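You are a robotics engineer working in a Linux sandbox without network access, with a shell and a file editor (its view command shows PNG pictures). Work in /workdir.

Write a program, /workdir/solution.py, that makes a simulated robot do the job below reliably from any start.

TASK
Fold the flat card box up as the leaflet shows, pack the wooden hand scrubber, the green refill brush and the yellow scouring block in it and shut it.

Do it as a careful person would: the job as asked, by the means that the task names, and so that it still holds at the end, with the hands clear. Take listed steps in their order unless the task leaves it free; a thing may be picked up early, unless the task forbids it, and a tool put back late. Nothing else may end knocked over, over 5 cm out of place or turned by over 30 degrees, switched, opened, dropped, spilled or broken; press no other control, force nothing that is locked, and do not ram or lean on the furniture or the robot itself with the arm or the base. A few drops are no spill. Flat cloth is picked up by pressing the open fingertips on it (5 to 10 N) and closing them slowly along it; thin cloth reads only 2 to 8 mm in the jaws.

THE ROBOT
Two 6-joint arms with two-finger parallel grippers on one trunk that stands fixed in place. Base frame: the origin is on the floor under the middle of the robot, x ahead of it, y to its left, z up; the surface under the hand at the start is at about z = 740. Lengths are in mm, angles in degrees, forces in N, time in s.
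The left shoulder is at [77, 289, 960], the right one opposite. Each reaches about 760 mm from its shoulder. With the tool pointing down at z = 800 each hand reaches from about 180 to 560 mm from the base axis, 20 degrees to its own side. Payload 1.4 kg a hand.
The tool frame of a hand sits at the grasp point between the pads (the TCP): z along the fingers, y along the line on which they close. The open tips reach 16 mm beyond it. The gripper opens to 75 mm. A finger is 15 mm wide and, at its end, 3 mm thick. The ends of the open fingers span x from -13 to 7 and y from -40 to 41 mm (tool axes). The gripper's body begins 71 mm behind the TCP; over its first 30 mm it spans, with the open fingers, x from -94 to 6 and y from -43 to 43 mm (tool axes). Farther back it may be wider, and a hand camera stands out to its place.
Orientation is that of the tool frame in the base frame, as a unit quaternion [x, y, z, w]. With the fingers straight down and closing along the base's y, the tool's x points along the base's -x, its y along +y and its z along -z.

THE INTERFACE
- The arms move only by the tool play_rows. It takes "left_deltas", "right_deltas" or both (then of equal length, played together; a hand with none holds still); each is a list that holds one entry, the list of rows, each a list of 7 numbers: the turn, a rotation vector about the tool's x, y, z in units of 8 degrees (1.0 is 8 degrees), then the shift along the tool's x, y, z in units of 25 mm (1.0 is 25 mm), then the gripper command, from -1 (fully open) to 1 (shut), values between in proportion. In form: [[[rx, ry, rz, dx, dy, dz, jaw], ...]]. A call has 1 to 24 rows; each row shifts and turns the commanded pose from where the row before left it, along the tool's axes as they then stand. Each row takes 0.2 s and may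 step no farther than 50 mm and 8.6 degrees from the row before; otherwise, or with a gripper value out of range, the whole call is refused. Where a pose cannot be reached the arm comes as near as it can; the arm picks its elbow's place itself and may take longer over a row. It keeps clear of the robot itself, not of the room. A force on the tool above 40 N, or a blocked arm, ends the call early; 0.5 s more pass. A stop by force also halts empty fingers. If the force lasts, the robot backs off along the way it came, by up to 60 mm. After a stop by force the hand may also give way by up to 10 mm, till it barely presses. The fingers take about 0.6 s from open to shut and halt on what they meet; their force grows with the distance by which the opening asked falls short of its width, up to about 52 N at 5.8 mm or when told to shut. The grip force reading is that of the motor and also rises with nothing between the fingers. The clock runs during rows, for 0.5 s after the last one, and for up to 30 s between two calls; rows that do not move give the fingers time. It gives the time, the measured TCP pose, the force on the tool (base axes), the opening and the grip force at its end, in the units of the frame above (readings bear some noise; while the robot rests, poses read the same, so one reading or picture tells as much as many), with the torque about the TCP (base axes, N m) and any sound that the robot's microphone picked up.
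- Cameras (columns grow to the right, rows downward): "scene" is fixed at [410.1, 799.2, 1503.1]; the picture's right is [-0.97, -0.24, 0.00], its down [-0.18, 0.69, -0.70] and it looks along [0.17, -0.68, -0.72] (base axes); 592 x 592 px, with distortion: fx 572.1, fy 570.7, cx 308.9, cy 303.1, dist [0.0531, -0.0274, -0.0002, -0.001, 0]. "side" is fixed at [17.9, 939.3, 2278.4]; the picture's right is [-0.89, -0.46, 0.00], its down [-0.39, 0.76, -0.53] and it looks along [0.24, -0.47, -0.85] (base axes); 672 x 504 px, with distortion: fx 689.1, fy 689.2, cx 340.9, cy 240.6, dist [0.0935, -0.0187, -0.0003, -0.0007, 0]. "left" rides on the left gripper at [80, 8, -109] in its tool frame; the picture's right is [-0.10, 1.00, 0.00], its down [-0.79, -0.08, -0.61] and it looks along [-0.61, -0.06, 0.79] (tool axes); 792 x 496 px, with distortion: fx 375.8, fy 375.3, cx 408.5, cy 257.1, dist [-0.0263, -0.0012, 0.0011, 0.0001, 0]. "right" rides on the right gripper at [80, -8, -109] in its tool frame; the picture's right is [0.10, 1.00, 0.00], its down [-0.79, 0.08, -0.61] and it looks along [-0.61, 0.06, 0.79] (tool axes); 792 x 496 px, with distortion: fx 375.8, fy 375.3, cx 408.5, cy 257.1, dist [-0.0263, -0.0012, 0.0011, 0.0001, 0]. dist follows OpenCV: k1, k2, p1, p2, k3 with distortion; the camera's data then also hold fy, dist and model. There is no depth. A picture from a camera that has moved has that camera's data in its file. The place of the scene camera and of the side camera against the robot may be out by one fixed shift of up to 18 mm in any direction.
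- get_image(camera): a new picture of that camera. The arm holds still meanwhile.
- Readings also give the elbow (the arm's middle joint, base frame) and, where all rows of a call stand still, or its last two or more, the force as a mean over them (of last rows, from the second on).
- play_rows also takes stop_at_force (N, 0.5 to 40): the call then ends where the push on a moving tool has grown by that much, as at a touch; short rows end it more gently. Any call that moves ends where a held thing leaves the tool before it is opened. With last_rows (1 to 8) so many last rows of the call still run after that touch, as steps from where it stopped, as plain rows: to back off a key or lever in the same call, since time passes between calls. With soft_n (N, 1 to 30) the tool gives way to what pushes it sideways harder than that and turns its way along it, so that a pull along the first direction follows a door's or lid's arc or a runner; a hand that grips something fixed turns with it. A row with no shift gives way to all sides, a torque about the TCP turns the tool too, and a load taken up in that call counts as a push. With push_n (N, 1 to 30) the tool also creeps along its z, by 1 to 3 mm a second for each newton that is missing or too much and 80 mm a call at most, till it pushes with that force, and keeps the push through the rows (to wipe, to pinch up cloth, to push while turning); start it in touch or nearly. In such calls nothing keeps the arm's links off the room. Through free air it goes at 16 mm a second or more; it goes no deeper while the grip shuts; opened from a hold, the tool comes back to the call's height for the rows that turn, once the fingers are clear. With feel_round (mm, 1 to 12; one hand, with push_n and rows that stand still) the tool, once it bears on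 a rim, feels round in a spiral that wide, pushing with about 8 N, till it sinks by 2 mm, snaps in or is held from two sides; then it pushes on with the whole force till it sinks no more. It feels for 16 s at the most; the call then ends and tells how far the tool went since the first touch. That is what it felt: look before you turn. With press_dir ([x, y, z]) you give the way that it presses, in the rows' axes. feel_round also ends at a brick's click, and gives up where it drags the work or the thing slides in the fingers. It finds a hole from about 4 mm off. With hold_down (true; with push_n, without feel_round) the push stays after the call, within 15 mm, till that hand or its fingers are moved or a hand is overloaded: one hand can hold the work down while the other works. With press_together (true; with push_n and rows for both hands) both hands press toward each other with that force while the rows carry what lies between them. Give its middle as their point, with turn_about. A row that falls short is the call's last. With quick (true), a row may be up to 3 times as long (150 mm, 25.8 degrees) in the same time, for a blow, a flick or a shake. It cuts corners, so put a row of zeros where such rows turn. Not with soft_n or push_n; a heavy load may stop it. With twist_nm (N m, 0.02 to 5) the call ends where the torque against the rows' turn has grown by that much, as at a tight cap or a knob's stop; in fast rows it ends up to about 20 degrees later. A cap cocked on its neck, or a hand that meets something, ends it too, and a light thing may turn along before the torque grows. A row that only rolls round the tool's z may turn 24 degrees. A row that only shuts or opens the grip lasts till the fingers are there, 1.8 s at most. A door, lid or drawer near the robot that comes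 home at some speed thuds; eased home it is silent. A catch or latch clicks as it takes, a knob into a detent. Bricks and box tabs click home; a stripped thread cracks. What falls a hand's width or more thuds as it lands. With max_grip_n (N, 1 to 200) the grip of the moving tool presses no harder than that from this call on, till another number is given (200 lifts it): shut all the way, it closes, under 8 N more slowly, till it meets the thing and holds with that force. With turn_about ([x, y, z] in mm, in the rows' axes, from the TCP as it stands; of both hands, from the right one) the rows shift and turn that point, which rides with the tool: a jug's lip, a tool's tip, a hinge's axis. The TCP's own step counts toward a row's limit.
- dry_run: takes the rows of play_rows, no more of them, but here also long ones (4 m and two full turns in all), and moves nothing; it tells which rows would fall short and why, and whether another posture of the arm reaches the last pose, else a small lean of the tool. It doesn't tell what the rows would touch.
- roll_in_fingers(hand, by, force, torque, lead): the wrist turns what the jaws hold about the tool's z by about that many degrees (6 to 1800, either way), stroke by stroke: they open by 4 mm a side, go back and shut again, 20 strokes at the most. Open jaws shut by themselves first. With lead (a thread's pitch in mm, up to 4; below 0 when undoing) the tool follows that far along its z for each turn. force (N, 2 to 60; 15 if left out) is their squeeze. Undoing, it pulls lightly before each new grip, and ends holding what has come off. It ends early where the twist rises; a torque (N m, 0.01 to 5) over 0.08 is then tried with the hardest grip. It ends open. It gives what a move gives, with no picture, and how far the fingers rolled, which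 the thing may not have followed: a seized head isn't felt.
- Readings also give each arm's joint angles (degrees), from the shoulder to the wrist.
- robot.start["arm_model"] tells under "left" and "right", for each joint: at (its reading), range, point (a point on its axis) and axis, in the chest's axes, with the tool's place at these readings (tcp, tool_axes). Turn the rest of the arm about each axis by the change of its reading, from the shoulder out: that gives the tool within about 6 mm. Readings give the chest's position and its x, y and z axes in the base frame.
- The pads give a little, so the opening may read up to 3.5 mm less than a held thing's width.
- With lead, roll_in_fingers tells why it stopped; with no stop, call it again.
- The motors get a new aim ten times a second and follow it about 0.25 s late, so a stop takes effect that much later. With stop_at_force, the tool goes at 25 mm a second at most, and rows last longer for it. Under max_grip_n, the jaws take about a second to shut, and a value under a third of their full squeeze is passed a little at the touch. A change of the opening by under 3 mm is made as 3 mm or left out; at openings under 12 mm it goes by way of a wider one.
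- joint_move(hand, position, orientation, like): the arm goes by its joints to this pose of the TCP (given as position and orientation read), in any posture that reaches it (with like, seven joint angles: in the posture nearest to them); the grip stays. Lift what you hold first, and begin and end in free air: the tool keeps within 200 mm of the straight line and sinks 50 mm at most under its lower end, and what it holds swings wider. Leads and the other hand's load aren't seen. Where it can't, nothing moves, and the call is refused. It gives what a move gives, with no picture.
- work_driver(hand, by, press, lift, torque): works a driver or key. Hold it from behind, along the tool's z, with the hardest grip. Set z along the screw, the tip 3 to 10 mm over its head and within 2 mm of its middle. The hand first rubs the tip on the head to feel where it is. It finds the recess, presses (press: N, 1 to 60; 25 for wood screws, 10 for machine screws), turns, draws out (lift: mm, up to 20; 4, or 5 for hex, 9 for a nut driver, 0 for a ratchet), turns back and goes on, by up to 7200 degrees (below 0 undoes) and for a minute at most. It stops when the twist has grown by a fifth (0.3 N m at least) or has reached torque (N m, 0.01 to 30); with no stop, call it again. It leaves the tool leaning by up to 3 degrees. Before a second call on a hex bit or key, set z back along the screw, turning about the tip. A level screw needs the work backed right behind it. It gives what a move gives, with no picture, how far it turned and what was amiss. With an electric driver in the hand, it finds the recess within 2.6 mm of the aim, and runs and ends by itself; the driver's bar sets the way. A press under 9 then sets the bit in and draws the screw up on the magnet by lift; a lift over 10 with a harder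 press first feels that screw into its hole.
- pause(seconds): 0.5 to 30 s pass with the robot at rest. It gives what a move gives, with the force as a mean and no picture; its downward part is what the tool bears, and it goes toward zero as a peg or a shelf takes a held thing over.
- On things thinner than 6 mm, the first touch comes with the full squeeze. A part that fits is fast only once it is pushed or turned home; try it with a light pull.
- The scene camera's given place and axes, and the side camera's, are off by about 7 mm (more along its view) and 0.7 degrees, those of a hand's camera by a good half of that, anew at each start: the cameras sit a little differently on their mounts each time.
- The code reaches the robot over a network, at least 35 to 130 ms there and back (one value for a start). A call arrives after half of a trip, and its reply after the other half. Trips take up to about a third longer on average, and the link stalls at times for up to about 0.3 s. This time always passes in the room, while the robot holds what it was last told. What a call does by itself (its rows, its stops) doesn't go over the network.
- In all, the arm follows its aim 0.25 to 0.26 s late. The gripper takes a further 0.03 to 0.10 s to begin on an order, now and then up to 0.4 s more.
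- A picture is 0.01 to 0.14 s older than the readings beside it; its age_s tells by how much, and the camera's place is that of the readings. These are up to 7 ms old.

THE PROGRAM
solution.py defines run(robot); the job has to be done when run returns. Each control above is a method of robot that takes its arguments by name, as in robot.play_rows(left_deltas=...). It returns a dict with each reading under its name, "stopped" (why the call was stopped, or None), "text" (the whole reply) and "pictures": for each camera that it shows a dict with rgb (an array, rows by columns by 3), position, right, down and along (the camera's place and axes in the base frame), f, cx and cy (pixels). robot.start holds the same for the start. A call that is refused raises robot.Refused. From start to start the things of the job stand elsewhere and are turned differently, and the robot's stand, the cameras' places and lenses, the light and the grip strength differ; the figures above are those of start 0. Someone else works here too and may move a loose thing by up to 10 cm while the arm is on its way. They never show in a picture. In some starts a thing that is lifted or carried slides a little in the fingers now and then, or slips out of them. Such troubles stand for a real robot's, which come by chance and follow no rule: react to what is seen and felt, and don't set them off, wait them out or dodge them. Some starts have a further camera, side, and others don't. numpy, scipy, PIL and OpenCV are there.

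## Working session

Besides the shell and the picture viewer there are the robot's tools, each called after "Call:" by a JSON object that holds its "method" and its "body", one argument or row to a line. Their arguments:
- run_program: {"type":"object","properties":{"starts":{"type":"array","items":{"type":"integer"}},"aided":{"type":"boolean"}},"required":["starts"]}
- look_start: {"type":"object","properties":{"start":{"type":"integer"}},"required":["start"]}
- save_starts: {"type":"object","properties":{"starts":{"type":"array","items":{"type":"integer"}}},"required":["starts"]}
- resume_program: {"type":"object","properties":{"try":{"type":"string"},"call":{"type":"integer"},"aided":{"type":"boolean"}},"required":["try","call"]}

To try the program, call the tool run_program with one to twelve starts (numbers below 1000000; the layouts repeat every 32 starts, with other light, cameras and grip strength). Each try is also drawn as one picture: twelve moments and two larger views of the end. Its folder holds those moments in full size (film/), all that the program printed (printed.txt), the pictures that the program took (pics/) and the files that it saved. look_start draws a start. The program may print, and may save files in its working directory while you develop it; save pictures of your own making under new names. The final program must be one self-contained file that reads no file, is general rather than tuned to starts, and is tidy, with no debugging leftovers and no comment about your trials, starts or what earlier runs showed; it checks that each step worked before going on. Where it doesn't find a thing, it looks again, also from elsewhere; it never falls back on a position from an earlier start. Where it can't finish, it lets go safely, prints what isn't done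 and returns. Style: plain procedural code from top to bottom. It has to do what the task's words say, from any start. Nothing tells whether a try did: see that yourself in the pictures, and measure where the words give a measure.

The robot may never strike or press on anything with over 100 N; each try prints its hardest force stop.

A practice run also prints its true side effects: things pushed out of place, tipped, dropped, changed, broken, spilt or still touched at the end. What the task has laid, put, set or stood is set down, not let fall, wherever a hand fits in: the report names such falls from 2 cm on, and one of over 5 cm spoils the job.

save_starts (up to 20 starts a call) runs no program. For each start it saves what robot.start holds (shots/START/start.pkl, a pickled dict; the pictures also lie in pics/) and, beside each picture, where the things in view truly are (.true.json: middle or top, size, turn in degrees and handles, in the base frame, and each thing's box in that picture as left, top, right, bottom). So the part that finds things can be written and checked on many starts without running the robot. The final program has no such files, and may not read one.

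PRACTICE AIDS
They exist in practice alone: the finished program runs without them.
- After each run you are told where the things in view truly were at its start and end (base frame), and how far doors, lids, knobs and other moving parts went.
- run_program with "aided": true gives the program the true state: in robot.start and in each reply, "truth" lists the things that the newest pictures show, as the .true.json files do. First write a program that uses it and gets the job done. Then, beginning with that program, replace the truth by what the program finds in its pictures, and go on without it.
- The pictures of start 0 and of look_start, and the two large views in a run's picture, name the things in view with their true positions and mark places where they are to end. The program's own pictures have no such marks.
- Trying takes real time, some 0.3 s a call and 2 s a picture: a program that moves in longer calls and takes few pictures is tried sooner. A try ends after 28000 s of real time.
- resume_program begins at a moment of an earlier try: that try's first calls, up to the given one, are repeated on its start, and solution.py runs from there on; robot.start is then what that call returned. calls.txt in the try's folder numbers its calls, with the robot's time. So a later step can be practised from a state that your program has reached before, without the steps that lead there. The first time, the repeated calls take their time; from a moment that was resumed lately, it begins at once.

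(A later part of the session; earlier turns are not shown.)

```bash
cd /workdir/dev; cat c_model.py h_start.py
```

```text
# ---------------------------------------------------------------- the box
# The blank's frame has its origin under the middle of the base, y toward the lid and z up. A panel has a parent,
# the direction in which it leaves its crease, the crease's distance and an outline. A state of the box gives its
# place (x, y, yaw), how far it is tipped onto its back and each panel's angle; the values may be arrays.

CARD = 3.
PLACE = ('x', 'y', 'yaw')
UP = np.array([0, 0, 1.])


def mirrored(half):
    return half + [(-x, y) for x, y in half[::-1]]


PANELS = {
    'base': (None, (0, 0), 0, mirrored([(96.5, -76.6), (96.5, 76.4)])),
    'front wall': ('base', (0, -1), 76.6, mirrored([(97, -129.8), (97, -76.6)])),
    'wall top': ('front wall', (0, -1), 129.8, mirrored([(94.5, -136.6), (94.5, -129.8)])),
    'inner wall': ('wall top', (0, -1), 136.6, mirrored([(93, -187.3), (94.3, -136.6)])),
    'back wall': ('base', (0, 1), 76.4, mirrored([(97, 76.4), (97, 129.3)])),
    'lid': ('back wall', (0, 1), 129.3, mirrored([(92, 129.3), (92, 272.2)])),
    'lid flap': ('lid', (0, 1), 272.2, mirrored([(88, 272.2), (77, 317)])),
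}
for hand_name in HANDS:
    sx = -SIDE[hand_name]
    for part, parent, way, crease, outline in (
            ('side', 'base', (sx, 0), 96.5, [(96.5, -74), (150, -74), (150, 74), (96.5, 74)]),
            ('front ear', hand_name + ' side', (0, -1), 73.2,
             [(100, -132), (139.5, -132), (148, -112.5), (148, -73.2), (100, -73.2)]),
            ('back ear', hand_name + ' side', (0, 1), 73.2,
             [(100, 73.2), (148, 73.2), (148, 112.5), (139.5, 132), (100, 132)]),
            ('lid wing', 'lid', (sx, 0), 92,
             [(92, 132), (103, 137), (115, 147), (126, 160), (133, 172), (137, 185), (137, 248), (92, 265)])):
        PANELS[hand_name + ' ' + part] = (parent, way, crease, [(sx * x, y) for x, y in outline[::sx]])

SIDES, EARS, WINGS = ([name for name in PANELS if name.endswith(kind)] for kind in ('side', 'ear', 'wing'))

# On the flat blank: x out along the panel, y along its crease, z up.
CREASES = {name: rz(atand(dy, dx)) @ shift([distance, 0, CARD / 2]) for name, (_, (dx, dy), distance, _) in PANELS.items()}


def state(changes):
    return {**S['box'], **changes}


def stages(changes, at):
    """The states at these places along a chain of changes; place 0 is the present state."""
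    chain = [S['box']]
    for change in changes:
        chain.append({**chain[-1], **change})
    return {key: np.interp(at, np.arange(len(chain)), [box[key] for box in chain]) for key in S['box']}


def blank_pose(box=None):
    box = box or S['box']
    return shift(vec(box['x'], box['y'], TABLE)) @ rz(box['yaw'])


def folded(name, angle):
    return CREASES[name] @ ry(-np.asarray(angle, float)) @ inv(CREASES[name])


def panel_poses(box=None):
    """For each panel, what carries it from the flat blank to its place in the robot's frame."""
    box = box or S['box']
    poses = {'base': blank_pose(box) @ folded('back wall', -box['tip'])}
    for name, (parent, *_) in PANELS.items():
        if parent:
            poses[name] = poses[parent] @ folded(name, box[name])
    return poses


def plane(name, box=None):
    """The crease frame of a panel, turned with the panel."""
    return panel_poses(box)[name] @ CREASES[name]


def hinge(name):
    """The crease frame of a panel as it would be with the panel unfolded."""
    return plane(name, state({name: 0}))


def face(name, box, radius, along=0., off=0.):
    """The point at a distance off from the outer face of a panel."""
    return (plane(name, box) @ shift(vec(radius, along, -CARD / 2 - np.asarray(off, float))))[..., :3, 3]


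def lying():
    return [name for name, T in panel_poses().items() if T[2, 2] > .99 and T[2, 3] < TABLE + 15]


# ---------------------------------------------------------------- clearance (the arm as a set of balls)

FINGER_SECTIONS = [(15.5, -4.2, 6.8, 2.4), (-13, -26, 8.6, 7), (-29, -38.5, 9, 12), (-47, -62, 10, 19),
                   (-64, -94, 10, 27)]  # z, least x, most x, thickness
GRID = vec(*np.mgrid[100:1001:5, -600:751:5], TABLE)  # places on the table
TIP_BALLS = 18  # the first balls are those of the fingers' ends


def finger_section(z):
    sections = np.array(FINGER_SECTIONS[::-1])
    return [np.interp(z, sections[:, 0], sections[:, i]) for i in (1, 2, 3)]


def tool_balls(h):
    """Rows of middle, radius and the way in which the ball moves as the jaws open."""
    balls = []
    for z, n in ((12, 3), (0, 3), (-13, 3), (-28, 3), (-45, 4), (-63, 5)):
        x0, x1, thick = finger_section(z)
        r = thick / 2 + .5
        balls += [(x, s * thick / 2, z, r, s) for x in np.linspace(x0 + r, x1 - r, n) for s in (1, -1)]
    balls += [(x, y, -87, 18, 0) for x in (-78, -44, -10) for y in (-27, 0, 27)]
    balls += [(-44, 0, z, 31, 0) for z in (-115, -145, -175)]
    balls += [(x, 0, -120, 8, 0) for x in (0, 20, 40, 60)] + [(87, 8 * SIDE[h], -117, 18, 0)]
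    return np.array(balls)


TOOL_BALLS = {h: tool_balls(h) for h in HANDS}
LINK_BALLS = [(4, np.array([(64, 0, 0, 37)])), (3, np.array([(0, 0, 0, 44)])),
              (2, np.array([(0, 0, 0, 50)] + [(x, 0, 60, 38) for x in (40, 90, 140, 190)])),
              (1, np.array([(0, 0, z, 42) for z in (70, 135, 200)]))]


def arm_balls(h, q, gap):
    """Middles and radii."""
    F, tool = links(h, q + S[h]['cal'][:6]), TOOL_BALLS[h]
    middles = [apply(F[6], tool[:, :3] + vec(0, np.multiply.outer(gap, tool[:, 4]) / 2, 0))]
    middles += [apply(F[i], balls[:, :3]) for i, balls in LINK_BALLS]
    return np.concatenate(middles, -2) + S[h]['cal'][6:9], np.concatenate([tool[:, 3]] + [b[:, 3] for _, b in LINK_BALLS])


def box_distance(points, box=None, skip=()):
    least = np.full(points.shape[:-1], 1e6)
    for name, T in panel_poses(box).items():
        if name not in skip:
            outline = np.array(PANELS[name][3])
            X = apply(inv(T), points)
            X -= np.clip(X, np.r_[outline.min(0), 0], np.r_[outline.max(0), CARD])
            least = np.minimum(least, np.einsum('...i,...i', X, X))
    return np.sqrt(least)


def body_distance(points):
    """To the plate that carries the arms, and to the trunk below it."""
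    plate = np.hypot(np.maximum(points[..., 0] - 196, 0), np.maximum(np.abs(points[..., 2] - 853) - 45, 0))
    return np.minimum(plate, np.hypot(np.maximum(norm(points[..., :2]) - 120, 0), np.maximum(points[..., 2] - 853, 0)))


def cell_of(points):
    return (points[..., :2] - GRID[0, 0, :2]) / 5


def room_distance(points):
    """To the robot's body and to what stands on the table."""
    i, j = np.moveaxis(np.clip(cell_of(points) + .5, 0, np.array(GRID.shape[:2]) - 1).astype(int), -1, 0)
    least = body_distance(points)
    for height, beside in S['clutter']:
        least = np.minimum(least, np.hypot(beside[i, j], np.maximum(points[..., 2] - TABLE - height, 0)))
    return least


def arm_distance(points, balls):
    middles, radii = balls
    parts = np.array_split(points.reshape(-1, 3), points.size // 1000 + 1)
    return np.concatenate([(cdist(part, middles) - radii).min(1) for part in parts]).reshape(points.shape[:-1])


def other_arm(h):
    return arm_balls(OTHER[h], S[OTHER[h]]['q'], opening(OTHER[h]))


def clearance(h, q, gap, box=None, other=None, skip=(), tips=True):
    """Least distance of the arm from box, room and other arm. With tips False the fingers' ends may touch box and
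    table, and with 'tray' among what to skip they may go in among the things there."""
    middles, radii = arm_balls(h, q, gap)
    near, room = np.minimum(box_distance(middles, box, skip), middles[..., 2] - TABLE), room_distance(middles)
    near[..., :0 if tips else TIP_BALLS] = room[..., :TIP_BALLS * ('tray' in skip)] = 1e3
    apart = arm_distance(middles, other) - 12 if other else 1e3
    return (np.minimum(np.minimum(near, room), apart) - radii).min(-1)


RIM = {name: np.array([(*X, 0) for a, b in zip(outline, np.roll(outline, 1, 0))
                       for X in np.linspace(a, b, int(norm(b - a) / 40) + 1, endpoint=False)])
       for name, (*_, outline) in PANELS.items()}


def box_middle(box=None):
    """The centre of mass."""
    areas = {name: cv2.contourArea(np.float32(outline)) for name, (*_, outline) in PANELS.items()}
    return sum(areas[name] * apply(T, RIM[name].mean(0)) for name, T in panel_poses(box).items()) / sum(areas.values())


def box_room(box):
    """How far the box is from anything in the room, and from tipping over the table's edge."""
    rooms = [room_distance(apply(T, RIM[name])).min(-1) for name, T in panel_poses(box).items()]
    return np.min(rooms + [box_middle(box)[..., 0] - S['edge'] - 30], 0)


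def search(score, low, high):
    """The best set of parameters within bounds, and its score; score takes many sets at once."""
    rng = np.random.default_rng(S['attempt'])
    low, high = np.array(low, float), np.array(high, float)
    X = rng.uniform(low, high, (400, len(low)))
    for spread in (.2, .12, .08, .05, .03, .02):
        best = X[np.argsort(-score(X))[:8]]
        X = np.vstack([best, np.clip(np.repeat(best, 12, 0) + rng.normal(0, spread, (96, len(low))) * (high - low),
                                     low, high)])
    scores = score(X)
    return X[scores.argmax()], scores.max()


def merit(q, clear, wanted=12):
    """0 where the joints and the clearance leave enough to spare, about -1 where they leave nothing."""
    return np.minimum(margin(q) / 10 - 1, 0) + np.minimum(clear / wanted - 1, 0)


def stand_off(h, T, distance):
    """The pose so far back along the fingers; at the edge of its reach the hand tilts about the fingertips."""
    def poses(P):
        return backed(T, distance) @ shift(TIP) @ turn(P) @ shift(-TIP)

    def spare(P):
        q = joints(h, poses(P))
        middles, radii = arm_balls(h, q, 0)
        return np.minimum(margin(q) - 4, 0) + np.minimum((body_distance(middles) - radii).min(-1), 0) / 3

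    if spare(np.zeros(3)) == 0:
        return backed(T, distance)
    return poses(search(lambda P: spare(P) - norm(P) / 5, [-25] * 3, [25] * 3)[0])


def back_off(h, distance):
    go(h, stand_off(h, true_pose(h), distance))


PARKED = np.array([-30, 0, 95, 70, 90, 0.])


def travel(h, goal, gap=None):
    """Takes the arm through free air to these joint angles, by a detour where need be."""
    middles, radii = arm_balls(h, goal, 75)
    if 'holds' not in S[OTHER[h]] and (arm_distance(middles, other_arm(h)) - radii).min() < 45:
        park(OTHER[h])
    start, other = S[h]['q'], other_arm(h)
    gaps = {opening(h), opening(h) if gap is None else gap}
    rng = np.random.default_rng(0)

    def clear(q):
        return np.min([clearance(h, q, g, other=other) for g in gaps], 0)

    t = np.linspace(0, 1, 25)[:, None]
    rise = min(norm(middles - arm_balls(h, start, 75)[0]).max() / 3, 150) * t[:, 0]
    wanted = np.minimum(np.minimum(clear(start) + rise, clear(goal) + rise[::-1]) - 2, 25)
    routes = [np.broadcast_to(start, (25, 6)) + t * (goal - start)]
    for size in (4, 8, 16, 30, 45):
        if (clear(routes[0]) >= wanted).all():
            break
        bends = rng.normal(0, size, (2, 60, 1, 6))
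        tries = routes[0] + 6 * t * (1 - t) * (bends[0] * t + bends[1] * (1 - t))
        tries = np.concatenate([routes[0][None], np.clip(tries, LIMITS[:, 0] + 2, LIMITS[:, 1] - 2)])
        length = norm(np.diff(tries, axis=1)).sum(1)
        routes = tries[np.argsort(length / 100 - np.minimum(clear(tries) - wanted, 0).min(1))]
    debug_tight(h, clear(routes[0]), wanted)
    route = routes[0]
    along = np.r_[0, np.cumsum(np.abs(np.diff(route, axis=0)).max(1) + 1e-6)]
    n = int(along[-1] / 5) + 3
    at = along[-1] * (.6 * np.arange(1, n + 1) / n + .4 * sind(90 * np.arange(1, n + 1) / n)**2)
    follow(h, vec(*[np.interp(at, along, joint) for joint in route.T]), None if gap is None else [gap])


def park(h):
    if np.abs(S[h]['q'] - PARKED).max() > 4:
        travel(h, PARKED)


# ---------------------------------------------------------------- learning the hands' errors and the room

FINGER_OUTLINE = np.array([(10.43, 65.19, -67.67), (8.59, 44.35, -12.76), (8.06, 39.81, 15.39), (6.82, 37.48, 15.48),
                           (-4.24, 37.41, 15.2), (-38.49, 37.6, -28.85)])  # open jaws, tool frame
FINGER_SPANS = [(.35, .9, 8), (.1, .92, 8), (.35, .65, 2), (.2, .8, 4), (.05, .6, 8)]
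CAL_SPREAD = np.array([.6, .6, .6, 3, 2, 3, 12, 12, 8, 1.5, 1.5, 1.5])
CAL_VIEWS = [  # point of the blank; the camera's lean ahead, lean to its own side, roll and distance
    ((0, 60), (-10, 30, 0, 330)), ((-40, -40), (10, 5, -60, 220)), ((40, 120), (-35, 15, 50, 220)),
    ((0, 60), (0, 55, 40, 380)), ((0, 140), (20, 35, -20, 230)), ((40, -30), (-25, -15, 10, 220)),
    ((0, 40), (-35, 40, -50, 270))]


def fit_mount(view, mount):
    """The camera's pose in the tool frame, from the open fingers' outline, and the share of that which was found."""
    ways = np.repeat(np.diff(FINGER_OUTLINE, axis=0), [n for *_, n in FINGER_SPANS], 0)
    X = np.vstack([np.linspace(a + (b - a) * t0, a + (b - a) * t1, n)
                   for a, b, (t0, t1, n) in zip(FINGER_OUTLINE, FINGER_OUTLINE[1:], FINGER_SPANS)])
    sign = np.repeat([1, -1], len(X))
    X, ways = np.vstack([X, X * [1, -1, 1]]), np.vstack([ways, ways * [1, -1, 1]])
    grey, x = cv2.GaussianBlur(view['rgb'].mean(2), (0, 0), .7), np.zeros(6)
    for reach in (30, 15, 8, 5, 3, 3):
        poses = np.array([nudge(x + step, mount[:3, 3]) @ mount for step in np.eye(7, 6, -1) * .1])
        at, *moved = pixels(view, X, poses)
        normal = (pixels(view, X + ways / 100, poses[0]) - at)[:, ::-1] * [-1, 1]
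        normal *= (sign / norm(normal))[:, None]
        offsets = np.arange(-reach - 1.5, reach + 1.6, .25)
        level = sample(grey, at[:, None] + offsets[:, None] * normal[:, None])
        inside, outside = level[:, :-12], level[:, 12:]
        miss, top = peak((outside - inside) * (inside < np.maximum(60, .6 * outside)), offsets[6:-6])
        J = ((np.array(moved) - at) * normal).sum(-1).T * 10
        x += robust_step(J[top > 18], miss[top > 18], max(reach / 3, 1), .5, -x, np.repeat([10, .5], 3))[0]
    return np.mean((top > 18) & (np.abs(miss) < .7)), nudge(x, mount[:3, 3]) @ mount


def find_blank(views):
    """The flat blank's state, wherever it lies, and the number of its outline's points that were found."""
    def found(box):
        return sum(fit_box([view], locate_box([view], box, 50, 10), {}, (15, 3), WIDE)[3][0].sum() for view in views)

    flat = dict.fromkeys(['tip', *list(PANELS)[1:]], 0.)
    boxes = [locate_box(views, dict(flat, x=430, y=100, yaw=yaw), 275, 40) for yaw in (0, 90, 180, -90)]
    return max(((box, found(box)) for box in boxes), key=second)


def viewpoint(h, points, wanted, other=None):
    """Joint angles that show the camera these points, as near as can be to the wanted leans, roll and distance."""
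    points = np.reshape(points, (-1, 3))
    wanted = np.r_[np.multiply(wanted, [1, SIDE[h], SIDE[h], 1]), 20]

    def poses(P):
        return shift(points.mean(0)) @ leaning(P) @ shift(vec(0, 0, -P[..., 3])) @ ry(P[..., 4]) @ shift(-S[h]['mount'][:3, 3])

    def score(P):
        q, X = joints(h, poses(P)), apply(inv(poses(P) @ S[h]['mount']), points)
        across, down = np.abs(X[..., 0] / X[..., 2]), X[..., 1] / X[..., 2]
        beside_fingers = across - .1 - .7 * down
        shown = np.clip(np.min([.98 - across, down + .64, .28 - down, beside_fingers], 0) / .05, -1, 1).mean(1)
        return (3 * merit(q, clearance(h, q, 75, other=other), 50) + 10 * shown
                - (((P - wanted) / (30, 30, 60, 80, 10))**2).sum(1))

    return joints(h, poses(search(score, wanted - [45, 45, 130, 20, 12], wanted + [45, 45, 130, 150, 12])[0]))


def fit_arms(sightings):
    """Fits both arms' errors and the blank's place to sightings of hand, joints, camera pose over the blank and its
    covariance. Gives the sightings' misses in standard deviations."""
    noise, about = np.diag(np.repeat([1.2, .35], 3)**2), shift([0, 0, 150])

    def misses(x):
        B, cal, rows = blank_pose(dict(zip(PLACE, x[24:]))), dict(left=x[:12], right=x[12:24]), []
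        for h, q, camera, covariance in sightings:
            D = inv(B @ camera @ about) @ true_pose(h, q, cal[h]) @ S[h]['mount'] @ about
            rows.append(np.linalg.solve(np.linalg.cholesky(covariance + noise), np.r_[D[:3, 3], turn_of(D)]))
        return np.array(rows)

    x = np.r_[S['left']['cal'], S['right']['cal'], [S['box'][key] for key in PLACE]]
    x = least_squares(lambda x: np.r_[misses(x).ravel(), x[:24] / np.tile(CAL_SPREAD, 2)], x, loss='soft_l1').x
    S['left']['cal'], S['right']['cal'] = x[:12], x[12:24]
    S['box'].update(zip(PLACE, x[24:]))
    return np.abs(misses(x)).max(1)


def calibrate():
    """Looks at the flat blank from many postures. Gives the views, or None if they disagree."""
    sightings, views, best = [], [], {h: 0 for h in HANDS}
    for h, series in (('left', CAL_VIEWS[:3]), ('right', CAL_VIEWS), ('left', CAL_VIEWS[3:])):
        park(OTHER[h])
        for point, wanted in series:
            travel(h, viewpoint(h, apply(blank_pose(), [*point, 0]), wanted), 75)
            view = take_view(h)
            share, mount = fit_mount(view, inv(read_pose(h)) @ camera_pose(view))
            if share > best[h]:
                best[h], S[h]['mount'] = share, mount
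            fits = [fit_box([view], box, {}, (15, 3), WIDE) for box in (S['box'], locate_box([view], S['box'], 100, 30))]
            box, (camera,), covariance, (found,) = max(fits, key=lambda fit: fit[3][0].sum())
            debug('  cal view', h, found.sum(), len(found), np.sqrt(np.diag(covariance)), 'mount', round(share, 2))
            if found.sum() > max(40, .6 * len(found)):
                sightings.append((h, view['q'], inv(blank_pose(box)) @ camera, covariance))
                views.append(dict(view, rgb=None, tone=None))
                misses = fit_arms(sightings)
    enough = all(sum(view['hand'] == h for view in views) >= 4 for h in HANDS)
    debug('cal', S['left']['cal'], S['right']['cal'], len(views), misses)
    if enough and (misses > 4).sum() < 3:
        return [dict(view, pose=blank_pose() @ camera) for view, (_, _, camera, _), miss in zip(views, sightings, misses) if miss < 4]


def footprint(box, names=PANELS):
    """The cells of the grid over which these panels are."""
    cells = np.zeros(GRID.shape[:2], np.uint8)
    for name, T in panel_poses(box).items():
        if name in names:
            corners = apply(T, [(*corner, 0) for corner in PANELS[name][3]])
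            cv2.fillConvexPoly(cells, cell_of(corners)[:, ::-1].round().astype(np.int32), 1)
    return cells > 0


def survey(views):
    """Maps the table's near edge and how far each place is from anything but bare table."""
    blank = footprint(S['box'])
    near = distance_transform_edt(~blank) * 5
    tints = []
    for view in views:
        at, eye = pixels(view, GRID), view['pose'][:3, 3]
        warm = sample(view['warm'], at)
        shown = (sample(view['open'], at) > .99) & (sample(view['light'], at) > 3.5) & (norm(GRID - eye) < 2.7 * (eye[2] - TABLE))
        ring = shown & (near > 15) & (near < 90) & (GRID[..., 0] > 330)
        if ring.sum() > 100:
            tints.append(np.ma.array(warm - np.percentile(warm[ring], 70), mask=~shown))
    tint = np.ma.median(np.ma.array(tints), 0)
    wood = np.ma.masked_where((near < 15) | (np.abs(GRID[..., 1] - 75) > 400), tint > -.07)
    rows = binary_opening(wood.filled(False).sum(1) > np.maximum(.4 * wood.count(1), 15), iterations=2)
    S['edge'] = GRID[rows.argmax(), 0, 0]
    free = (near < 6) | (GRID[..., 0] < S['edge'] + 15)
    bare = binary_opening(binary_closing((np.abs(tint + .02) < .1).filled(False) | free), iterations=6) | free
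    low = np.min([norm(GRID - S[name][:3, 3]) for name in ITEMS], 0) < 140
    S['clutter'] = [(height, np.maximum(distance_transform_edt(free) * 5 - 5, 0)) for height, free in ((26, bare), (60, bare | low))]
    debug('edge', S['edge'])


def start_up(robot):
    S.update(robot=robot, attempt=0, clicks=0, clutter=[], edge=0, loose=set(), unsure=[], seated=False, packed={})
    for h in HANDS:
        S[h] = dict(cal=np.zeros(12), load=np.zeros(6), gap=75)
    read(robot.start)
    pictures = robot.start['pictures']
    for h in HANDS:
        S[h].update(command=S[h]['q'], mount=inv(read_pose(h)) @ camera_pose(pictures[h]))
    views = [make_view(pictures[camera], camera_pose(pictures[camera])) for camera in ('scene', 'left')]
    for _ in range(3):
        S['box'], found = find_blank(views)
        debug('blank', found, [round(S['box'][key]) for key in PLACE])
        views = found > 120 and calibrate()
        if views:
            break
        for h in HANDS:
            travel(h, viewpoint(h, (430, 100 * SIDE[h], TABLE), (-10, 25, 0, 380), other_arm(h)))
        scene = take_picture('scene')
        views = [make_view(scene, camera_pose(scene)), take_view('left'), take_view('right')]
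    else:
        raise Setback('the flat box was not found')
    new = []
    for name in ITEMS:
        new += find_item(name, new)
    for h, y in (('right', -120), ('left', 250)):
        park(OTHER[h])
        travel(h, viewpoint(h, vec([200, 200, 400, 400], y + np.array([-130, 130, -130, 130]), TABLE), (0, 10, 0, 380)), 0)
        new.append(take_view(h))
    scene = take_picture('scene')
    survey(views + new + [make_view(scene, camera_pose(scene))])
```

```bash
cd /workdir/dev; cat d_fold.py
```

```text
# ---------------------------------------------------------------- planning a stroke, holding the card down

GOOD, POOR = -1., -2.  # values of a plan: good enough as the box lies, and not to be tried


def plan_stroke(h, poses, gaps, boxes, low, high, cost, skip=(), other=None):
    """The best parameters of a stroke. poses(P) gives the tool's pose at each of the box's states."""
    def score(P):
        T = poses(P[:, None])
        q = joints(h, T)
        jumps = np.abs(np.diff(q, axis=1)).max((1, 2)) > 120
        return (merit(q, clearance(h, q, gaps, boxes, other, skip, False), 5).min(1) - cost(P) - 3 * jumps
                + merit(joints(h, backed(T[:, [0, -1]], 50)), 99).min(1) / 2)

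    return search(score, low, high)


def swept_balls(h, poses, gap, force=(0, 0, 0)):
    """The room that an arm takes in these poses, and where it is commanded to be to push with this force."""
    q = joints(h, poses).reshape(-1, 6)
    middles, radii = arm_balls(h, np.vstack([q, q + load_for(h, q, force)]), gap)
    return middles.reshape(-1, 3), np.tile(radii, len(middles))


def off_table(points):
    return np.maximum(S['edge'] + 15 - points[..., 0], 0) / 10


def plan_hold(h, other, boxes, low, high, aim=(0, 0), leeway=(300, 300), height=CARD):
    """A pose over the blank in which the shut fingertips press down, clear of the other arm and of the panels.
    They must not lean far the way they close, or they catch the card."""
    touched = lying() if height == CARD else FRONT

    def poses(P):
        return shift(vec(P[..., 3], P[..., 4], height)) @ leaning(P) @ shift(-TIP)

    def score(P):
        T = blank_pose() @ poses(P)
        q = joints(h, T)
        every = np.repeat(q[:, None], np.broadcast(*boxes.values()).size, 1)
        tips = np.repeat(apply(T, TIP)[:, None, None], every.shape[1], 1)
        clear = np.minimum(clearance(h, every, 0, boxes, tips=False), box_distance(tips, boxes, touched)[..., 0] - 6).min(1)
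        pressed = q + load_for(h, q, -24 * UP)
        strain = np.maximum(np.abs(pressed - q).max(1) / 14 - 1, 0) + 15 * np.maximum(np.abs(T[:, 2, 1]) - .53, 0)
        middles, radii = arm_balls(h, np.array([q, pressed]), 0)
        clear = np.minimum(clear, (body_distance(middles) - radii).min((0, 2)) + 5)
        apart = (arm_distance(middles, other) - radii).min((0, 2))
        return (merit(q, np.minimum(clear, apart / 2)) + merit(joints(h, backed(T, 70)), 99) + merit(pressed, 99) / 2
                - norm(norm(slack(h, q))) / 25 + .25 - strain + np.minimum(apart / 60 - 1, 0) / 3 - off_table(apply(T, TIP))
                - (norm(P[:, :2]) / 100)**2 - norm((P[:, 3:] - aim) / leeway)**2)

    best, value = search(score, (-50, -50, -180, *low), (50, 50, 180, *high))
    return poses(best), value


def hold(h, spot, against=(0, 0, 0), force=20):
    approach(h, blank_pose() @ spot, 70, 0)
    S[h]['holds'] = T = blank_pose() @ spot
    go(h, backed(T, 6), exact=True)
    q = joints(h, T)
    load = load_for(h, q, -force * UP)
    felt = np.linalg.solve(jacobian(h, q, TIP).T, STIFFNESS * (load + np.clip(load, -FRICTION, FRICTION)))[:3]
    go(h, T, step=2, force=-force * min(1, 25 / norm(felt), 14 / np.abs(load).max()) * UP)
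    if norm(against):
        follow(h, [q], load=S[h]['load'] + load_for(h, q, against))
    hand, share = S[h], min(1, 28 / norm(S['reply'][h + '_wrist_force']))
    send(h, [hand['q'] + share * (hand['command'] - hand['q'])] * 2)
    show('holds', h)


def let_go(h):
    T = S[h].pop('holds')
    go(h, shift(4 * UP) @ T, step=2)
    go(h, stand_off(h, T, 70))


def ease_off(h, poses, gaps=None):
    follow(h, joints(h, poses), gaps, np.linspace(S[h]['load'], 0, len(poses) + 1)[1:])


def pusher(name, points, tilt, lean, flip, reach):
    """Poses in which the jaws close across a panel's crease and a fingertip is at the points. The wrist tilts
    outward and leans along the crease; reach is the fingertip's distance outward from the middle of the jaws."""
    out, sign = outward(name), np.where(flip > 0, 1, -1)
    R = rz(atand(out[1], out[0])) @ ry(tilt) @ rx(lean) @ rz(-90 * sign) @ DOWN
    return shift(points) @ R @ shift(-TIP - vec(0, sign * reach, 0))


def outward(name):
    return (blank_pose() @ CREASES[name])[:3, 0]


def bear(h, T, finger, out, push):
    """Sets a fingertip on the table outside its place in pose T and pushes it inward. Gives the table's felt height."""
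    go(h, shift(5 * out + 5 * UP) @ T, exact=True)
    q = joints(h, shift(5 * out - 1.5 * UP) @ T)
    follow(h, [q], load=load_for(h, q, -3 * UP, finger))
    felt = shift((apply(true_pose(h), finger) - apply(T, finger)) * UP)
    show('table', h, finger)
    q = joints(h, felt @ T)
    follow(h, [q, q], load=load_for(h, q, -push * out - [[2], [1]] * UP, finger), tail=1)
    show('bears', h, finger)
    return felt


def prying_cost(h, name, P, edge):
    """There must be bare table to start from, and the push must not be lost in the joints' friction."""
    q, out = joints(h, pusher(name, edge, P[..., 0], P[..., 1], P[..., 2], 37.5)), outward(name)
    return (off_table(edge + 8 * out) + np.maximum(1.5 - room_distance(edge + 15 * out) / 18, 0)
            + np.maximum(norm(out @ slack(h, q)) - 9, 0) / 12)


def more_push():
    """Each new attempt pries harder, till the third."""
    return 1.5 * (S['attempt'] % 3)


def pry(h, name, P, edge, pushes):
    """Raises a flat panel's edge along these points: the outer finger bears on it and takes it along by friction."""
    out, pushes = outward(name), pushes + more_push()
    poses = pusher(name, edge, P[0], P[1], P[2], 37.5)
    finger = TIP + [0, 37.5 * np.sign(out @ poses[0][:3, 1]), 0]
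    travel(h, joints(h, shift(5 * out + 35 * UP) @ poses[0]), 75)
    poses = bear(h, poses[0], finger, out, pushes[0]) @ poses
    q = joints(h, np.concatenate([poses[1:], shift(np.outer([0, 10, 20, 30], out)) @ poses[-1]]))
    follow(h, q, load=load_for(h, q, -np.r_[pushes[1:], pushes[-1] / 2, 0, 0, 0][:, None] * out, finger))
    show('pried', h, finger, h)


# ---------------------------------------------------------------- the sides and the lid's wings

FLAPS = {}  # width, middle of the straight edge, room along it, where the other hand may hold
for hand_name in HANDS:
    near, far = sorted((-55 * SIDE[hand_name], 15 * SIDE[hand_name]))
    FLAPS[hand_name + ' side'] = 53.5, 0, 25, (near, -55), (far, 55)
    FLAPS[hand_name + ' lid wing'] = 45, -212 * SIDE[hand_name], 12, (near, 165), (far, 255)


def side_poses(name, P, a):
    """The parameters: tilt while prying, lean, which finger, place along the crease, tilt while pushing."""
    points = face(name, state({name: a}), FLAPS[name][0] + np.interp(a, [0, 45], [-4, -12.5]), P[..., 3], .5)
    points[..., 2] = np.maximum(points[..., 2], TABLE + 1.5)
    return pusher(name, points, P[..., 4], P[..., 1], P[..., 2], 17)


def first_angle(name):
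    """Where the finger starts behind a panel: on the table, unless the panel stands well up."""
    return S['box'][name] - 22 if S['box'][name] > 35 else 0


def plan_side(h, name, goal):
    width, middle, room, *holding = FLAPS[name]
    a = np.array([0, 40, first_angle(name), 90, goal])
    used = np.arange(2 if a[2] else 0, 5)

    def poses(P):
        edge = face(name, state({name: a[:2]}), width, P[..., 3])
        prying = pusher(name, edge, P[..., 0], P[..., 1], P[..., 2], 37.5)
        return np.concatenate([prying, side_poses(name, P, a[2:])], -3)[..., used, :, :]

    def cost(P):
        prying = prying_cost(h, name, P, face(name, state({name: 0}), width, P[:, 3]))
        return (((P - [8, 0, 0, middle, 38]) / [30, 50, 99, 100, 50])**2).sum(1) + prying * (not a[2])

    P, value = plan_stroke(h, poses, np.where(used < 2, 75, 34), state({name: a[used]}), (6, -15, -1, middle - room, 25),
                           (16, 15, 1, middle + room, 45), cost)
    out = outward(name)
    work = swept_balls(h, poses(P)[-2:], 34, -5 * out - 6 * UP)
    if not a[2]:
        work = join(work, swept_balls(h, poses(P)[:2], 75, -12 * out))
    aim, leeway = (0, P[3] * PANELS[name][1][0]), (300, 300 if a[2] else 100)
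    spot, held = plan_hold(OTHER[h], work, state({name: a[2:]}), *holding, aim, leeway) if value > POOR else (None, 0)
    return value + held, h, P, spot


def pushed_angle(name, T, gap):
    """The angle to which the fingertips, at pose T, push a panel from its outer face; gap's sign picks the finger."""
    X = apply(inv(hinge(name)) @ T, [(x, gap / 2 + y * np.sign(gap), 15.5) for x in (-4.2, 6.8) for y in (0, 2.4)])
    return ((atand(X[:, 2], X[:, 0]) + 90) % 360 - 90 + atand(CARD / 2, norm(X[:, ::2]))).max()


def fold_side(name, goal, h, P, spot):
    """Gets a finger under the panel and pushes it over to the goal, from where it springs back."""
    finger, out, aim, felt = TIP + [0, 17 * np.sign(P[2]), 0], outward(name), first_angle(name), np.eye(4)
    hold(OTHER[h], spot, (3 + more_push()) * out)
    approach(h, side_poses(name, P, aim), 55, 34)
    ears = [ear for ear in EARS if PANELS[ear][0] == name and S['box'][ear] < 5]
    S['unsure'] = [([name], ANGLES)] + [(ears, np.arange(-36, 1, 4))] * bool(ears)
    if S['box'][name] < 6:
        pry(h, name, P, face(name, state({name: np.linspace(0, 44, 8)}), FLAPS[name][0], P[3]), np.full(8, 10.))
    if aim:
        go(h, side_poses(name, P, aim), exact=True)
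    else:
        start = shift(4 * out) @ side_poses(name, P, 0)
        travel(h, joints(h, shift(15 * out + 25 * UP) @ start), 34)
        felt = bear(h, start, finger, out, 5)
    force = 3
    for _ in range(16):
        aim = pushed_angle(name, inv(felt) @ true_pose(h), 2 * finger[1])
        debug(' [%.0f %.1fN r%.0f]' % (aim, force, norm(apply(inv(hinge(name)) @ inv(felt) @ true_pose(h), finger)[::2])), end='')
        if aim > goal - 2:
            break
        a = aim + min(goal - aim, 18) * np.array([1, 2, 3]) / 3
        ways = plane(name, state({name: a + np.interp(a, [0, 45], [40, 0])}))[:, :3, 2]
        force = push(h, felt @ side_poses(name, P, a), ways, force, most=12 if goal > 100 else 5, point=finger)
    show('over', h, finger, h)
    ease_off(h, side_poses(name, P, np.linspace(aim, min(aim, 90) - 20, 9)))
    set_gap(h, 60)
    back_off(h, 50)
    S['box'].update({name: max((aim - 18) * 2 / 3, 0), **dict.fromkeys(ears, -14)})
    let_go(OTHER[h])


# ---------------------------------------------------------------- the ears

def ear_poses(name, P, a):
    """The shut fingertips go round low down, but lift the ear over the slots in the base. The parameters are the
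    tool's leans and roll, at 0 and at 155."""
    low = apply(inv(CREASES[name]) @ CREASES[PANELS[name][0]], [6, 0, 0])[1]
    points = face(name, state({name: a}), 47, low, 4)
    points[..., 2] = TABLE + np.interp(a, [45, 95, 115, 150], [8.5, 20, 21, 12])
    late = np.clip(np.asarray(a) / 155, 0, 1)[..., None]
    return shift(points) @ leaning(P[..., :3] * (1 - late) + (P[..., 3:] + P[..., :3] * [0, 0, 1]) * late) @ shift(-TIP)


def plan_ear(h, name, goal):
    """The fingers must meet the ear at its lower edge: higher up they would push the side over instead."""
    a = np.array([-30, 0, 30, 55, 110, goal - 5])
    planes = plane(name, state({name: a, PANELS[name][0]: 88}))
    x0, x1, thick = finger_section(-29)
    corners = [(x, y, -29) for x in (x0, x1) for y in (-thick, thick)]

    def cost(P):
        spare = -apply(inv(planes) @ ear_poses(name, P[:, None], a), corners)[..., 2].max(2)
        return np.maximum([4, 11, 10, 5, -8, -2] - spare, 0).max(1) / 10 + ((P / [120, 120, 999, 90, 90, 400])**2).sum(1)

    P, value = plan_stroke(h, lambda P: ear_poses(name, P, a), 0, None, (-45, -45, -180, -40, -40, -120),
                           (45, 45, 180, 40, 40, 120), cost, [name])
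    work = swept_balls(h, ear_poses(name, P, a), 0, 4 * planes[:, :3, 2])
    spot, held = plan_hold(OTHER[h], work, state({name: a[1::2]}), (-70, -120), (70, 160)) if value > POOR else (None, 0)
    return value + held, h, P, spot


def fold_ear(name, goal, h, P, spot):
    a = np.linspace(S['box'][name] - 20, goal, 31)
    hold(OTHER[h], spot)
    approach(h, ear_poses(name, P, a[0]), 60, 0)
    S['unsure'] = [([PANELS[name][0]], ANGLES[14:25]), ([name], np.arange(-32, 113, 4))]
    path, ways, force = ear_poses(name, P, a), plane(name, state({name: a + 10}))[:, :3, 2], 0
    go(h, path[0], exact=True)
    for i in range(1, 31, 5):
        force = push(h, path[i:i + 5], ways[i:i + 5], force, most=6)
        debug(' [%.0f %.1fN]' % (a[i + 4], force), end='')
    show('over', h, TIP, h)
    ease_off(h, ear_poses(name, P, np.linspace(goal, 60, 14)))
    back_off(h, 60)
    S['box'][name] = 85
    let_go(OTHER[h])


# ---------------------------------------------------------------- the front wall

ROLL = np.array([  # angles of the three panels, fingertip from the inner wall's crease, tilt, opening
    (0, 0, 0, 42, 44, 0), (10, 13, 13, 38, 44, 0), (8, 29, 29, 16, 44, 0), (45, 23, 22, 12, 42, 0),
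    (90, 30, 10, 14, 40, 36), (90, 48, 17, 22, 40, 46), (90, 68, 27, 23, 38, 41), (90, 86, 37, 20, 32, 31),
    (90, 98, 47, 17, 22, 21), (90, 98, 62, 21, 12, 17), (90, 98, 54, 38, 0, 27)], float)
FRONT = ('front wall', 'wall top', 'inner wall')
SEATED = dict(zip(FRONT, (90, 84, 96)))
FRONT_STATES = np.array([(wall, *top) for wall in range(0, 61, 10) for top in (
    (0, 0), (10, 0), (20, 2), (30, 3), (42, 4), (56, 4), (70, 4), (84, 6), (52, 18), (57, 35), (57, 51), (45, 66))]
                        + [(90, 70, 108), (90, 84, 96)])


def roll_state(k):
    *angles, radius, tilt, gap = [np.interp(k, np.arange(len(ROLL)), column) for column in ROLL.T]
    return state(dict(zip(FRONT, angles))), radius, tilt, gap


def roll_poses(P, k):
    """The inner finger pushes the inner wall up and over, while the outer one comes to back the front wall.
    It keeps near the inner wall's crease, or that would take all the bend and leave the tabs too high.
    The parameters: tilt while prying, lean, which finger, place along the crease."""
    box, radius, tilt, gap = roll_state(k)
    points = face('inner wall', box, radius, P[..., 3], 1.5)
    points[..., 2] = np.maximum(points[..., 2], TABLE + 4)
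    return pusher('front wall', points, tilt, P[..., 1], P[..., 2], -gap / 2)


def plan_front(h, name, _):
    k = np.array([0, 0, 2, 3, 5, 7, 10])
    flat = state(dict.fromkeys(FRONT, np.zeros(1)))

    def poses(P):
        edge = face(name, flat, 110.7, P[..., 3])
        return np.concatenate([pusher(name, edge, P[..., 0], P[..., 1], P[..., 2], 37.5), roll_poses(P, k[1:])], -3)

    def cost(P):
        return (((P - [8, 0, 0, 0]) / [30, 40, 99, 60])**2).sum(1) + prying_cost(h, name, P, face(name, flat, 110.7, P[:, 3]))

    P, value = plan_stroke(h, poses, [75, *ROLL[k[1:], 5]], roll_state(k)[0], (6, -12, -1, -18), (16, 12, 1, 18), cost, FRONT)
    work = swept_balls(h, poses(P), 50, -5 * outward(name) - 2 * UP)
    spot, held = plan_hold(OTHER[h], work, roll_state(k[1::2])[0], (-70, 0), (70, 55), (0, 15)) if value > POOR else (None, 0)
    return value + held, h, P, spot


def fold_front(name, _, h, P, spot):
    """Raises the front wall, rolls the inner wall over it and seats the tabs. A wall that has sprung back half rolled
    is stood up again by the outer finger."""
    out, begin = outward(name), 6 * (S['box'][name] > 30 and S['box']['wall top'] + S['box']['inner wall'] > 75)
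    start = shift(40 * out + 7 * UP if begin else 15 * out) @ roll_poses(P, begin)
    hold(OTHER[h], spot, (1 + more_push()) * out)
    approach(h, start, 70, ROLL[begin, 5])
    S['unsure'] = [(FRONT, FRONT_STATES)]
    if face('inner wall', S['box'], 50.7)[2] < TABLE + 9 and not begin:
        a = np.linspace(0, 22, 13)
        pry(h, name, P, face('inner wall', state(dict.fromkeys(FRONT, a)), 50.7, P[3]), np.interp(a, [2, 10], [10, 8]))
        go(h, stand_off(h, start, 50), gap=0)
    go(h, start, exact=True)
    go(h, roll_poses(P, begin), step=5)
    force = 2
    for k in range(begin, len(ROLL) - 1):
        steps = k + np.arange(1, 7) / 6
        poses, gaps = roll_poses(P, steps), roll_state(steps)[3]
        if k < 4:
            servo(h, poses, gaps, most=9)
        else:
            # The wall is only just kept upright: pressed inward, it would swing the ears into the inner wall's way.
            inward = -np.outer(np.interp(steps, [4, 6, 8], [3, .5, 3.5]), out)
            force = push(h, poses, np.tile(-UP, (6, 1)), min(force, 5) if k == 9 else force, gaps, 17, beside=inward)
            for _ in range(2):
                if (true_pose(h) - poses[-1])[2, 3] > 4 and force < 17:
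                    force = push(h, poses[-1:], -UP[None], force, most=17, beside=inward[-1:])
        show('k%d %.0fN gap %.0f' % (k + 1, force, opening(h)), h, TIP, h if k in ROLL_SHOWS else None)
    seat_tabs(h, pusher(name, face(name, state({name: 90}), 11, P[3], -5), 0, P[1], P[2], 0))
    let_go(OTHER[h])


def unload(h):
    follow(h, joints(h, true_pose(h)[None]))


def strip(h, foot, grip):
    """Squeezes the two walls together at their foot, then draws the inner one down in a light grip."""
    q = joints(h, foot)
    for gap in (27, 21, 27):
        above = (true_pose(h) - foot)[2, 3]
        if above > 6:
            follow(h, [q] * 3, [gap], load_for(h, q, -min(above / 2, 9) * UP))
            show('down %d' % gap, h)
    unload(h)
    set_gap(h, 0)
    show('squeezed gap %.1f' % opening(h), h, TIP, h)
    if opening(h) < 5:
        raise Setback('the inner wall is not between the fingers')
    set_gap(h, 0, grip)
    q = joints(h, true_pose(h))
    for force in (10, 16, 22):
        if S['clicks'] < 2:
            follow(h, [q] * 3, load=load_for(h, q, -force * UP))
            show('strip %d gap %.1f grip %.0f' % (force, opening(h), S['reply'][h + '_gripper_force']), h, TIP, h)


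def seat_tabs(h, foot):
    """Strips the inner wall down till its tabs are heard to click into their slots."""
    for grip in (10, 14, 7, 12):
        try:
            strip(h, foot, grip)
        except Setback as setback:
            print(setback)
        unload(h)
        if S['clicks'] >= 2:
            S['box'].update(SEATED, **dict.fromkeys(SIDES, 90))
            S.update(seated=True, unsure=[], loose=set())
        if S['seated'] or opening(h) < 5:
            break
        set_gap(h, 16)
        go(h, shift(3 * UP) @ foot, step=5, exact=True)
    set_gap(h, 30)
    back_off(h, 65)


# ---------------------------------------------------------------- moving a panel, or the box, in a pinch

def pinch_poses(name, boxes, P):
    """The fingers on both faces of a panel. The parameters: the tips' distance from its crease, their place along
    the crease, the tool's lean along it, and which way round the hand is."""
    return (plane(name, boxes) @ shift(vec(P[..., 0], P[..., 1], 0)) @ rz(P[..., 2] - 90) @ rx(90)
            @ rz(180 * (P[..., 3] > 0)) @ shift(-TIP))


def plan_pinch(h, name, changes, radius=30, room=45, lean=55):
    boxes = stages(changes, np.r_[0, np.linspace(0, len(changes), 3 * len(changes) + 1)])
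    gaps = np.r_[40, np.full(3 * len(changes) + 1, 3)]
    P, value = plan_stroke(h, lambda P: pinch_poses(name, boxes, P), gaps, boxes, (radius, -room, -lean, -1),
                           (radius, room, lean, 1), lambda P: (P[:, 1] / 150)**2 + (P[:, 2] / 120)**2, [name])
    return value, h, name, P


def lead(h, name, P, changes):
    """Pinches a panel, takes it through these changes of the box and lets it go."""
    approach(h, pinch_poses(name, S['box'], P), 55, 40)
    go(h, pinch_poses(name, S['box'], P), exact=True)
    set_gap(h, 0)
    for change in changes:
        ends = pinch_poses(name, stages([change], [0, 1]), P)
        n = int(max(norm((ends[1] - ends[0])[:3, 3]) / 9, norm(turn_of(inv(ends[0]) @ ends[1])) / 3.5)) + 2
        boxes = stages([change], np.arange(1, n + 1) / n)
        for part in np.array_split(np.arange(n), n // 8 + 1):
            if opening(h) < 1:
                raise Setback(f'the {name} is not between the fingers')
            servo(h, pinch_poses(name, boxes, P)[part], most=6, down=2.5, gain=.6)
            S['box'] = {key: values[part[-1]] for key, values in boxes.items()}
    show('led', h)
    unload(h)
    set_gap(h, 30)
    back_off(h, 55)


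def standing_sides():
    return [name for name in SIDES if S['box'][name] > 55]


def plan_carry(changes, hands=HANDS):
    return max((plan_pinch(h, name, changes) for h in hands for name in standing_sides()), key=first)


def carry(changes, h, name, P):
    park(OTHER[h])
    lead(h, name, P, changes)


def plan_upright(h, name, goal):
    return plan_pinch(h, name, [{name: goal}])


def set_upright(name, goal, *how):
    """Folding its ears leaves a side leaning outward."""
    S['unsure'] = [([name], ANGLES[14:25])]
    carry([{name: goal}], *how)


def placed(places):
    return state(dict(zip(PLACE, np.moveaxis(places, -1, 0))))


def route_to(goal):
    """The changes by which the box slides to this place, on a curve that keeps it clear."""
    start = np.array([S['box'][key] for key in PLACE])
    way = np.r_[goal[:2] - start[:2], wrap(goal[2] - start[2])]

    def places(bulge, n):
        t = np.arange(1, n + 1)[:, None] / n
        return start + t * way + sind(180 * t) * bulge[..., None, :]

    def score(bulge):
        room = np.minimum(box_room(placed(places(bulge, 12))), 18)
        return room.min(1) + room.mean(1) - norm(bulge) / 25

    bulge, _ = search(score, (-120, -120, -30), (120, 160, 30))
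    debug('  route', start, goal, bulge, box_room(placed(places(bulge, 12))).round())
    return [dict(zip(PLACE, place)) for place in places(bulge, 4 if norm(bulge) > 15 or abs(way[2]) > 40 else 2)]


def best_place(home, turns, judge, value):
    """The place near home that is judged best, or None if none beats the present one's value."""
    box, best, unit = S['box'], None, np.array([1, 2, .5])
    places = home + np.mgrid[-60:141:20, -60:201:20, -turns:turns + 1:8].reshape(3, -1).T
    places = places[box_room(placed(places)) > 12]
    for _ in range(10):
        if value > GOOD or not len(places):
            break
        place = places[norm((places - home) / unit).argmin()]
        places = places[norm((places - place) / unit) > 30]
        S['box'] = placed(place)
        judged, S['box'] = judge(), box
        debug('  place', place, round(judged, 2))
        if judged > value + .1:
            best, value = place, judged
    return best


def drag(goal):
    """Presses the open fingertips on the flat blank and slides it, without turning it."""
    way = (goal - blank_pose()[:3, 3]) * [1, 1, 0]
    t = np.linspace(0, 1, int(norm(way) / 30) + 2)[:, None]

    def poses(P):
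        return shift(t * way) @ blank_pose() @ shift(vec(P[..., 0], P[..., 1], CARD)) @ rz(P[..., 2]) @ DOWN @ shift(-TIP)

    P, value, h = max([(*plan_stroke(h, poses, 75, None, (-45, -40, -180), (45, 120, 180),
                                     lambda P: (norm(P[:, :2] - [0, 40]) / 150)**2), h) for h in HANDS], key=second)
    debug('  drag', h, way, P, round(value, 2))
    if value < POOR:
        raise Setback('no hand can move the box from where it is')
    park(OTHER[h])
    approach(h, poses(P)[0], 70, 75)
    path, force = poses(P), -12 * UP
    go(h, backed(path[0], 5), exact=True)
    go(h, path[0], step=2, force=force)
    for T in [*path[1:], path[-1]]:
        q = line(h, T, 5)
        follow(h, q, load=load_for(h, q, force))
        force = force + .1 * (T - true_pose(h))[:3, 3] * [1, 1, 0]
    slid = true_pose(h) - path[0]
    S['box'].update(x=S['box']['x'] + slid[0, 3], y=S['box']['y'] + slid[1, 3])
    go(h, true_pose(h))
    back_off(h, 70)
    look()


def relocate(home, judge, value):
    """Slides the box to where the next stroke can be made: by a side wall, with a new grip where one won't do."""
    if not standing_sides():
        goal = best_place((470, max(S['box']['y'], 130), S['box']['yaw']), 0, judge, value)
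        return goal is not None and drag(goal)
    goal = best_place(home, 24, judge, value)
    changes = [] if goal is None else route_to(goal)
    while changes:
        plans = []
        for n in range(len(changes), 0, -1):
            plans.append((*plan_carry(changes[:n]), n))
            if plans[-1][0] > GOOD:
                break
        value, h, name, P, n = max(plans, key=first)
        debug('  carry', h, name, P, n, round(value, 2))
        if value < POOR:
            raise Setback('no hand can move the box from where it is')
        carry(changes[:n], h, name, P)
        changes = changes[n:]
        look()


# ---------------------------------------------------------------- the back wall and the lid's flap

TIPPING = [{'tip': 92, 'back wall': 92}, {'tip': 38, 'back wall': 38}]
TIPPED = np.array([(tip * a, a) for tip in (0, 1) for a in ANGLES[:15]])  # the tray or the lid may be the one to lie
LID_UNSURE = [([name], ANGLES[:25]) for name in ('back wall', 'lid', 'lid flap')]
CREASING = [{'back wall': 45, 'lid': 25}, {'lid': 58}, {'back wall': 38, 'lid': 15, 'lid flap': 95}]
CREASED = {'back wall': 39, 'lid': 30, 'lid flap': 45}


def plan_tipping(h, *_):
    return plan_carry(TIPPING, [h])


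def tip_tray(_, __, *how):
    """Folds the back wall by tipping the tray onto it; the lid stays flat on the table for its wings' sake."""
    S['unsure'] = [(['tip', 'back wall'], TIPPED)]
    carry(TIPPING, *how)


def plan_lowering(h, *_):
    """The tray is laid down only where the lid can be shut."""
    value, *how = plan_carry([{'tip': 0}], [h])
    if value > POOR:
        box, S['box'] = S['box'], state({'tip': 0, **CREASED})
        value, S['box'] = min(value, max(plan_shut(h)[0] for h in HANDS)), box
    return value, *how


def lower_tray(_, __, *how):
    S['unsure'] = [(['tip'], np.array([0, S['box']['tip']]))]
    carry([{'tip': 0}], *how)


def plan_flap(h, name, _):
    value, _, _, P = plan_pinch(h, name, CREASING, 18, 30, 40)
    boxes = stages(CREASING, np.arange(0, 3.1, .5))
    work = swept_balls(h, pinch_poses(name, boxes, P), 20)
    spot, held = plan_hold(OTHER[h], work, boxes, (-50, -40), (50, 30)) if value > POOR else (None, 0)
    return value + held, h, P, spot


def fold_flap(name, _, h, P, spot):
    """Creases lid and flap only so far that the flap will press on the inner wall and keep the lid shut."""
    hold(OTHER[h], spot)
    S['unsure'] = LID_UNSURE
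    lead(h, name, P, CREASING + [{'back wall': 45, 'lid': 25, 'lid flap': 50}])
    S['box'].update(CREASED)
    let_go(OTHER[h])
```

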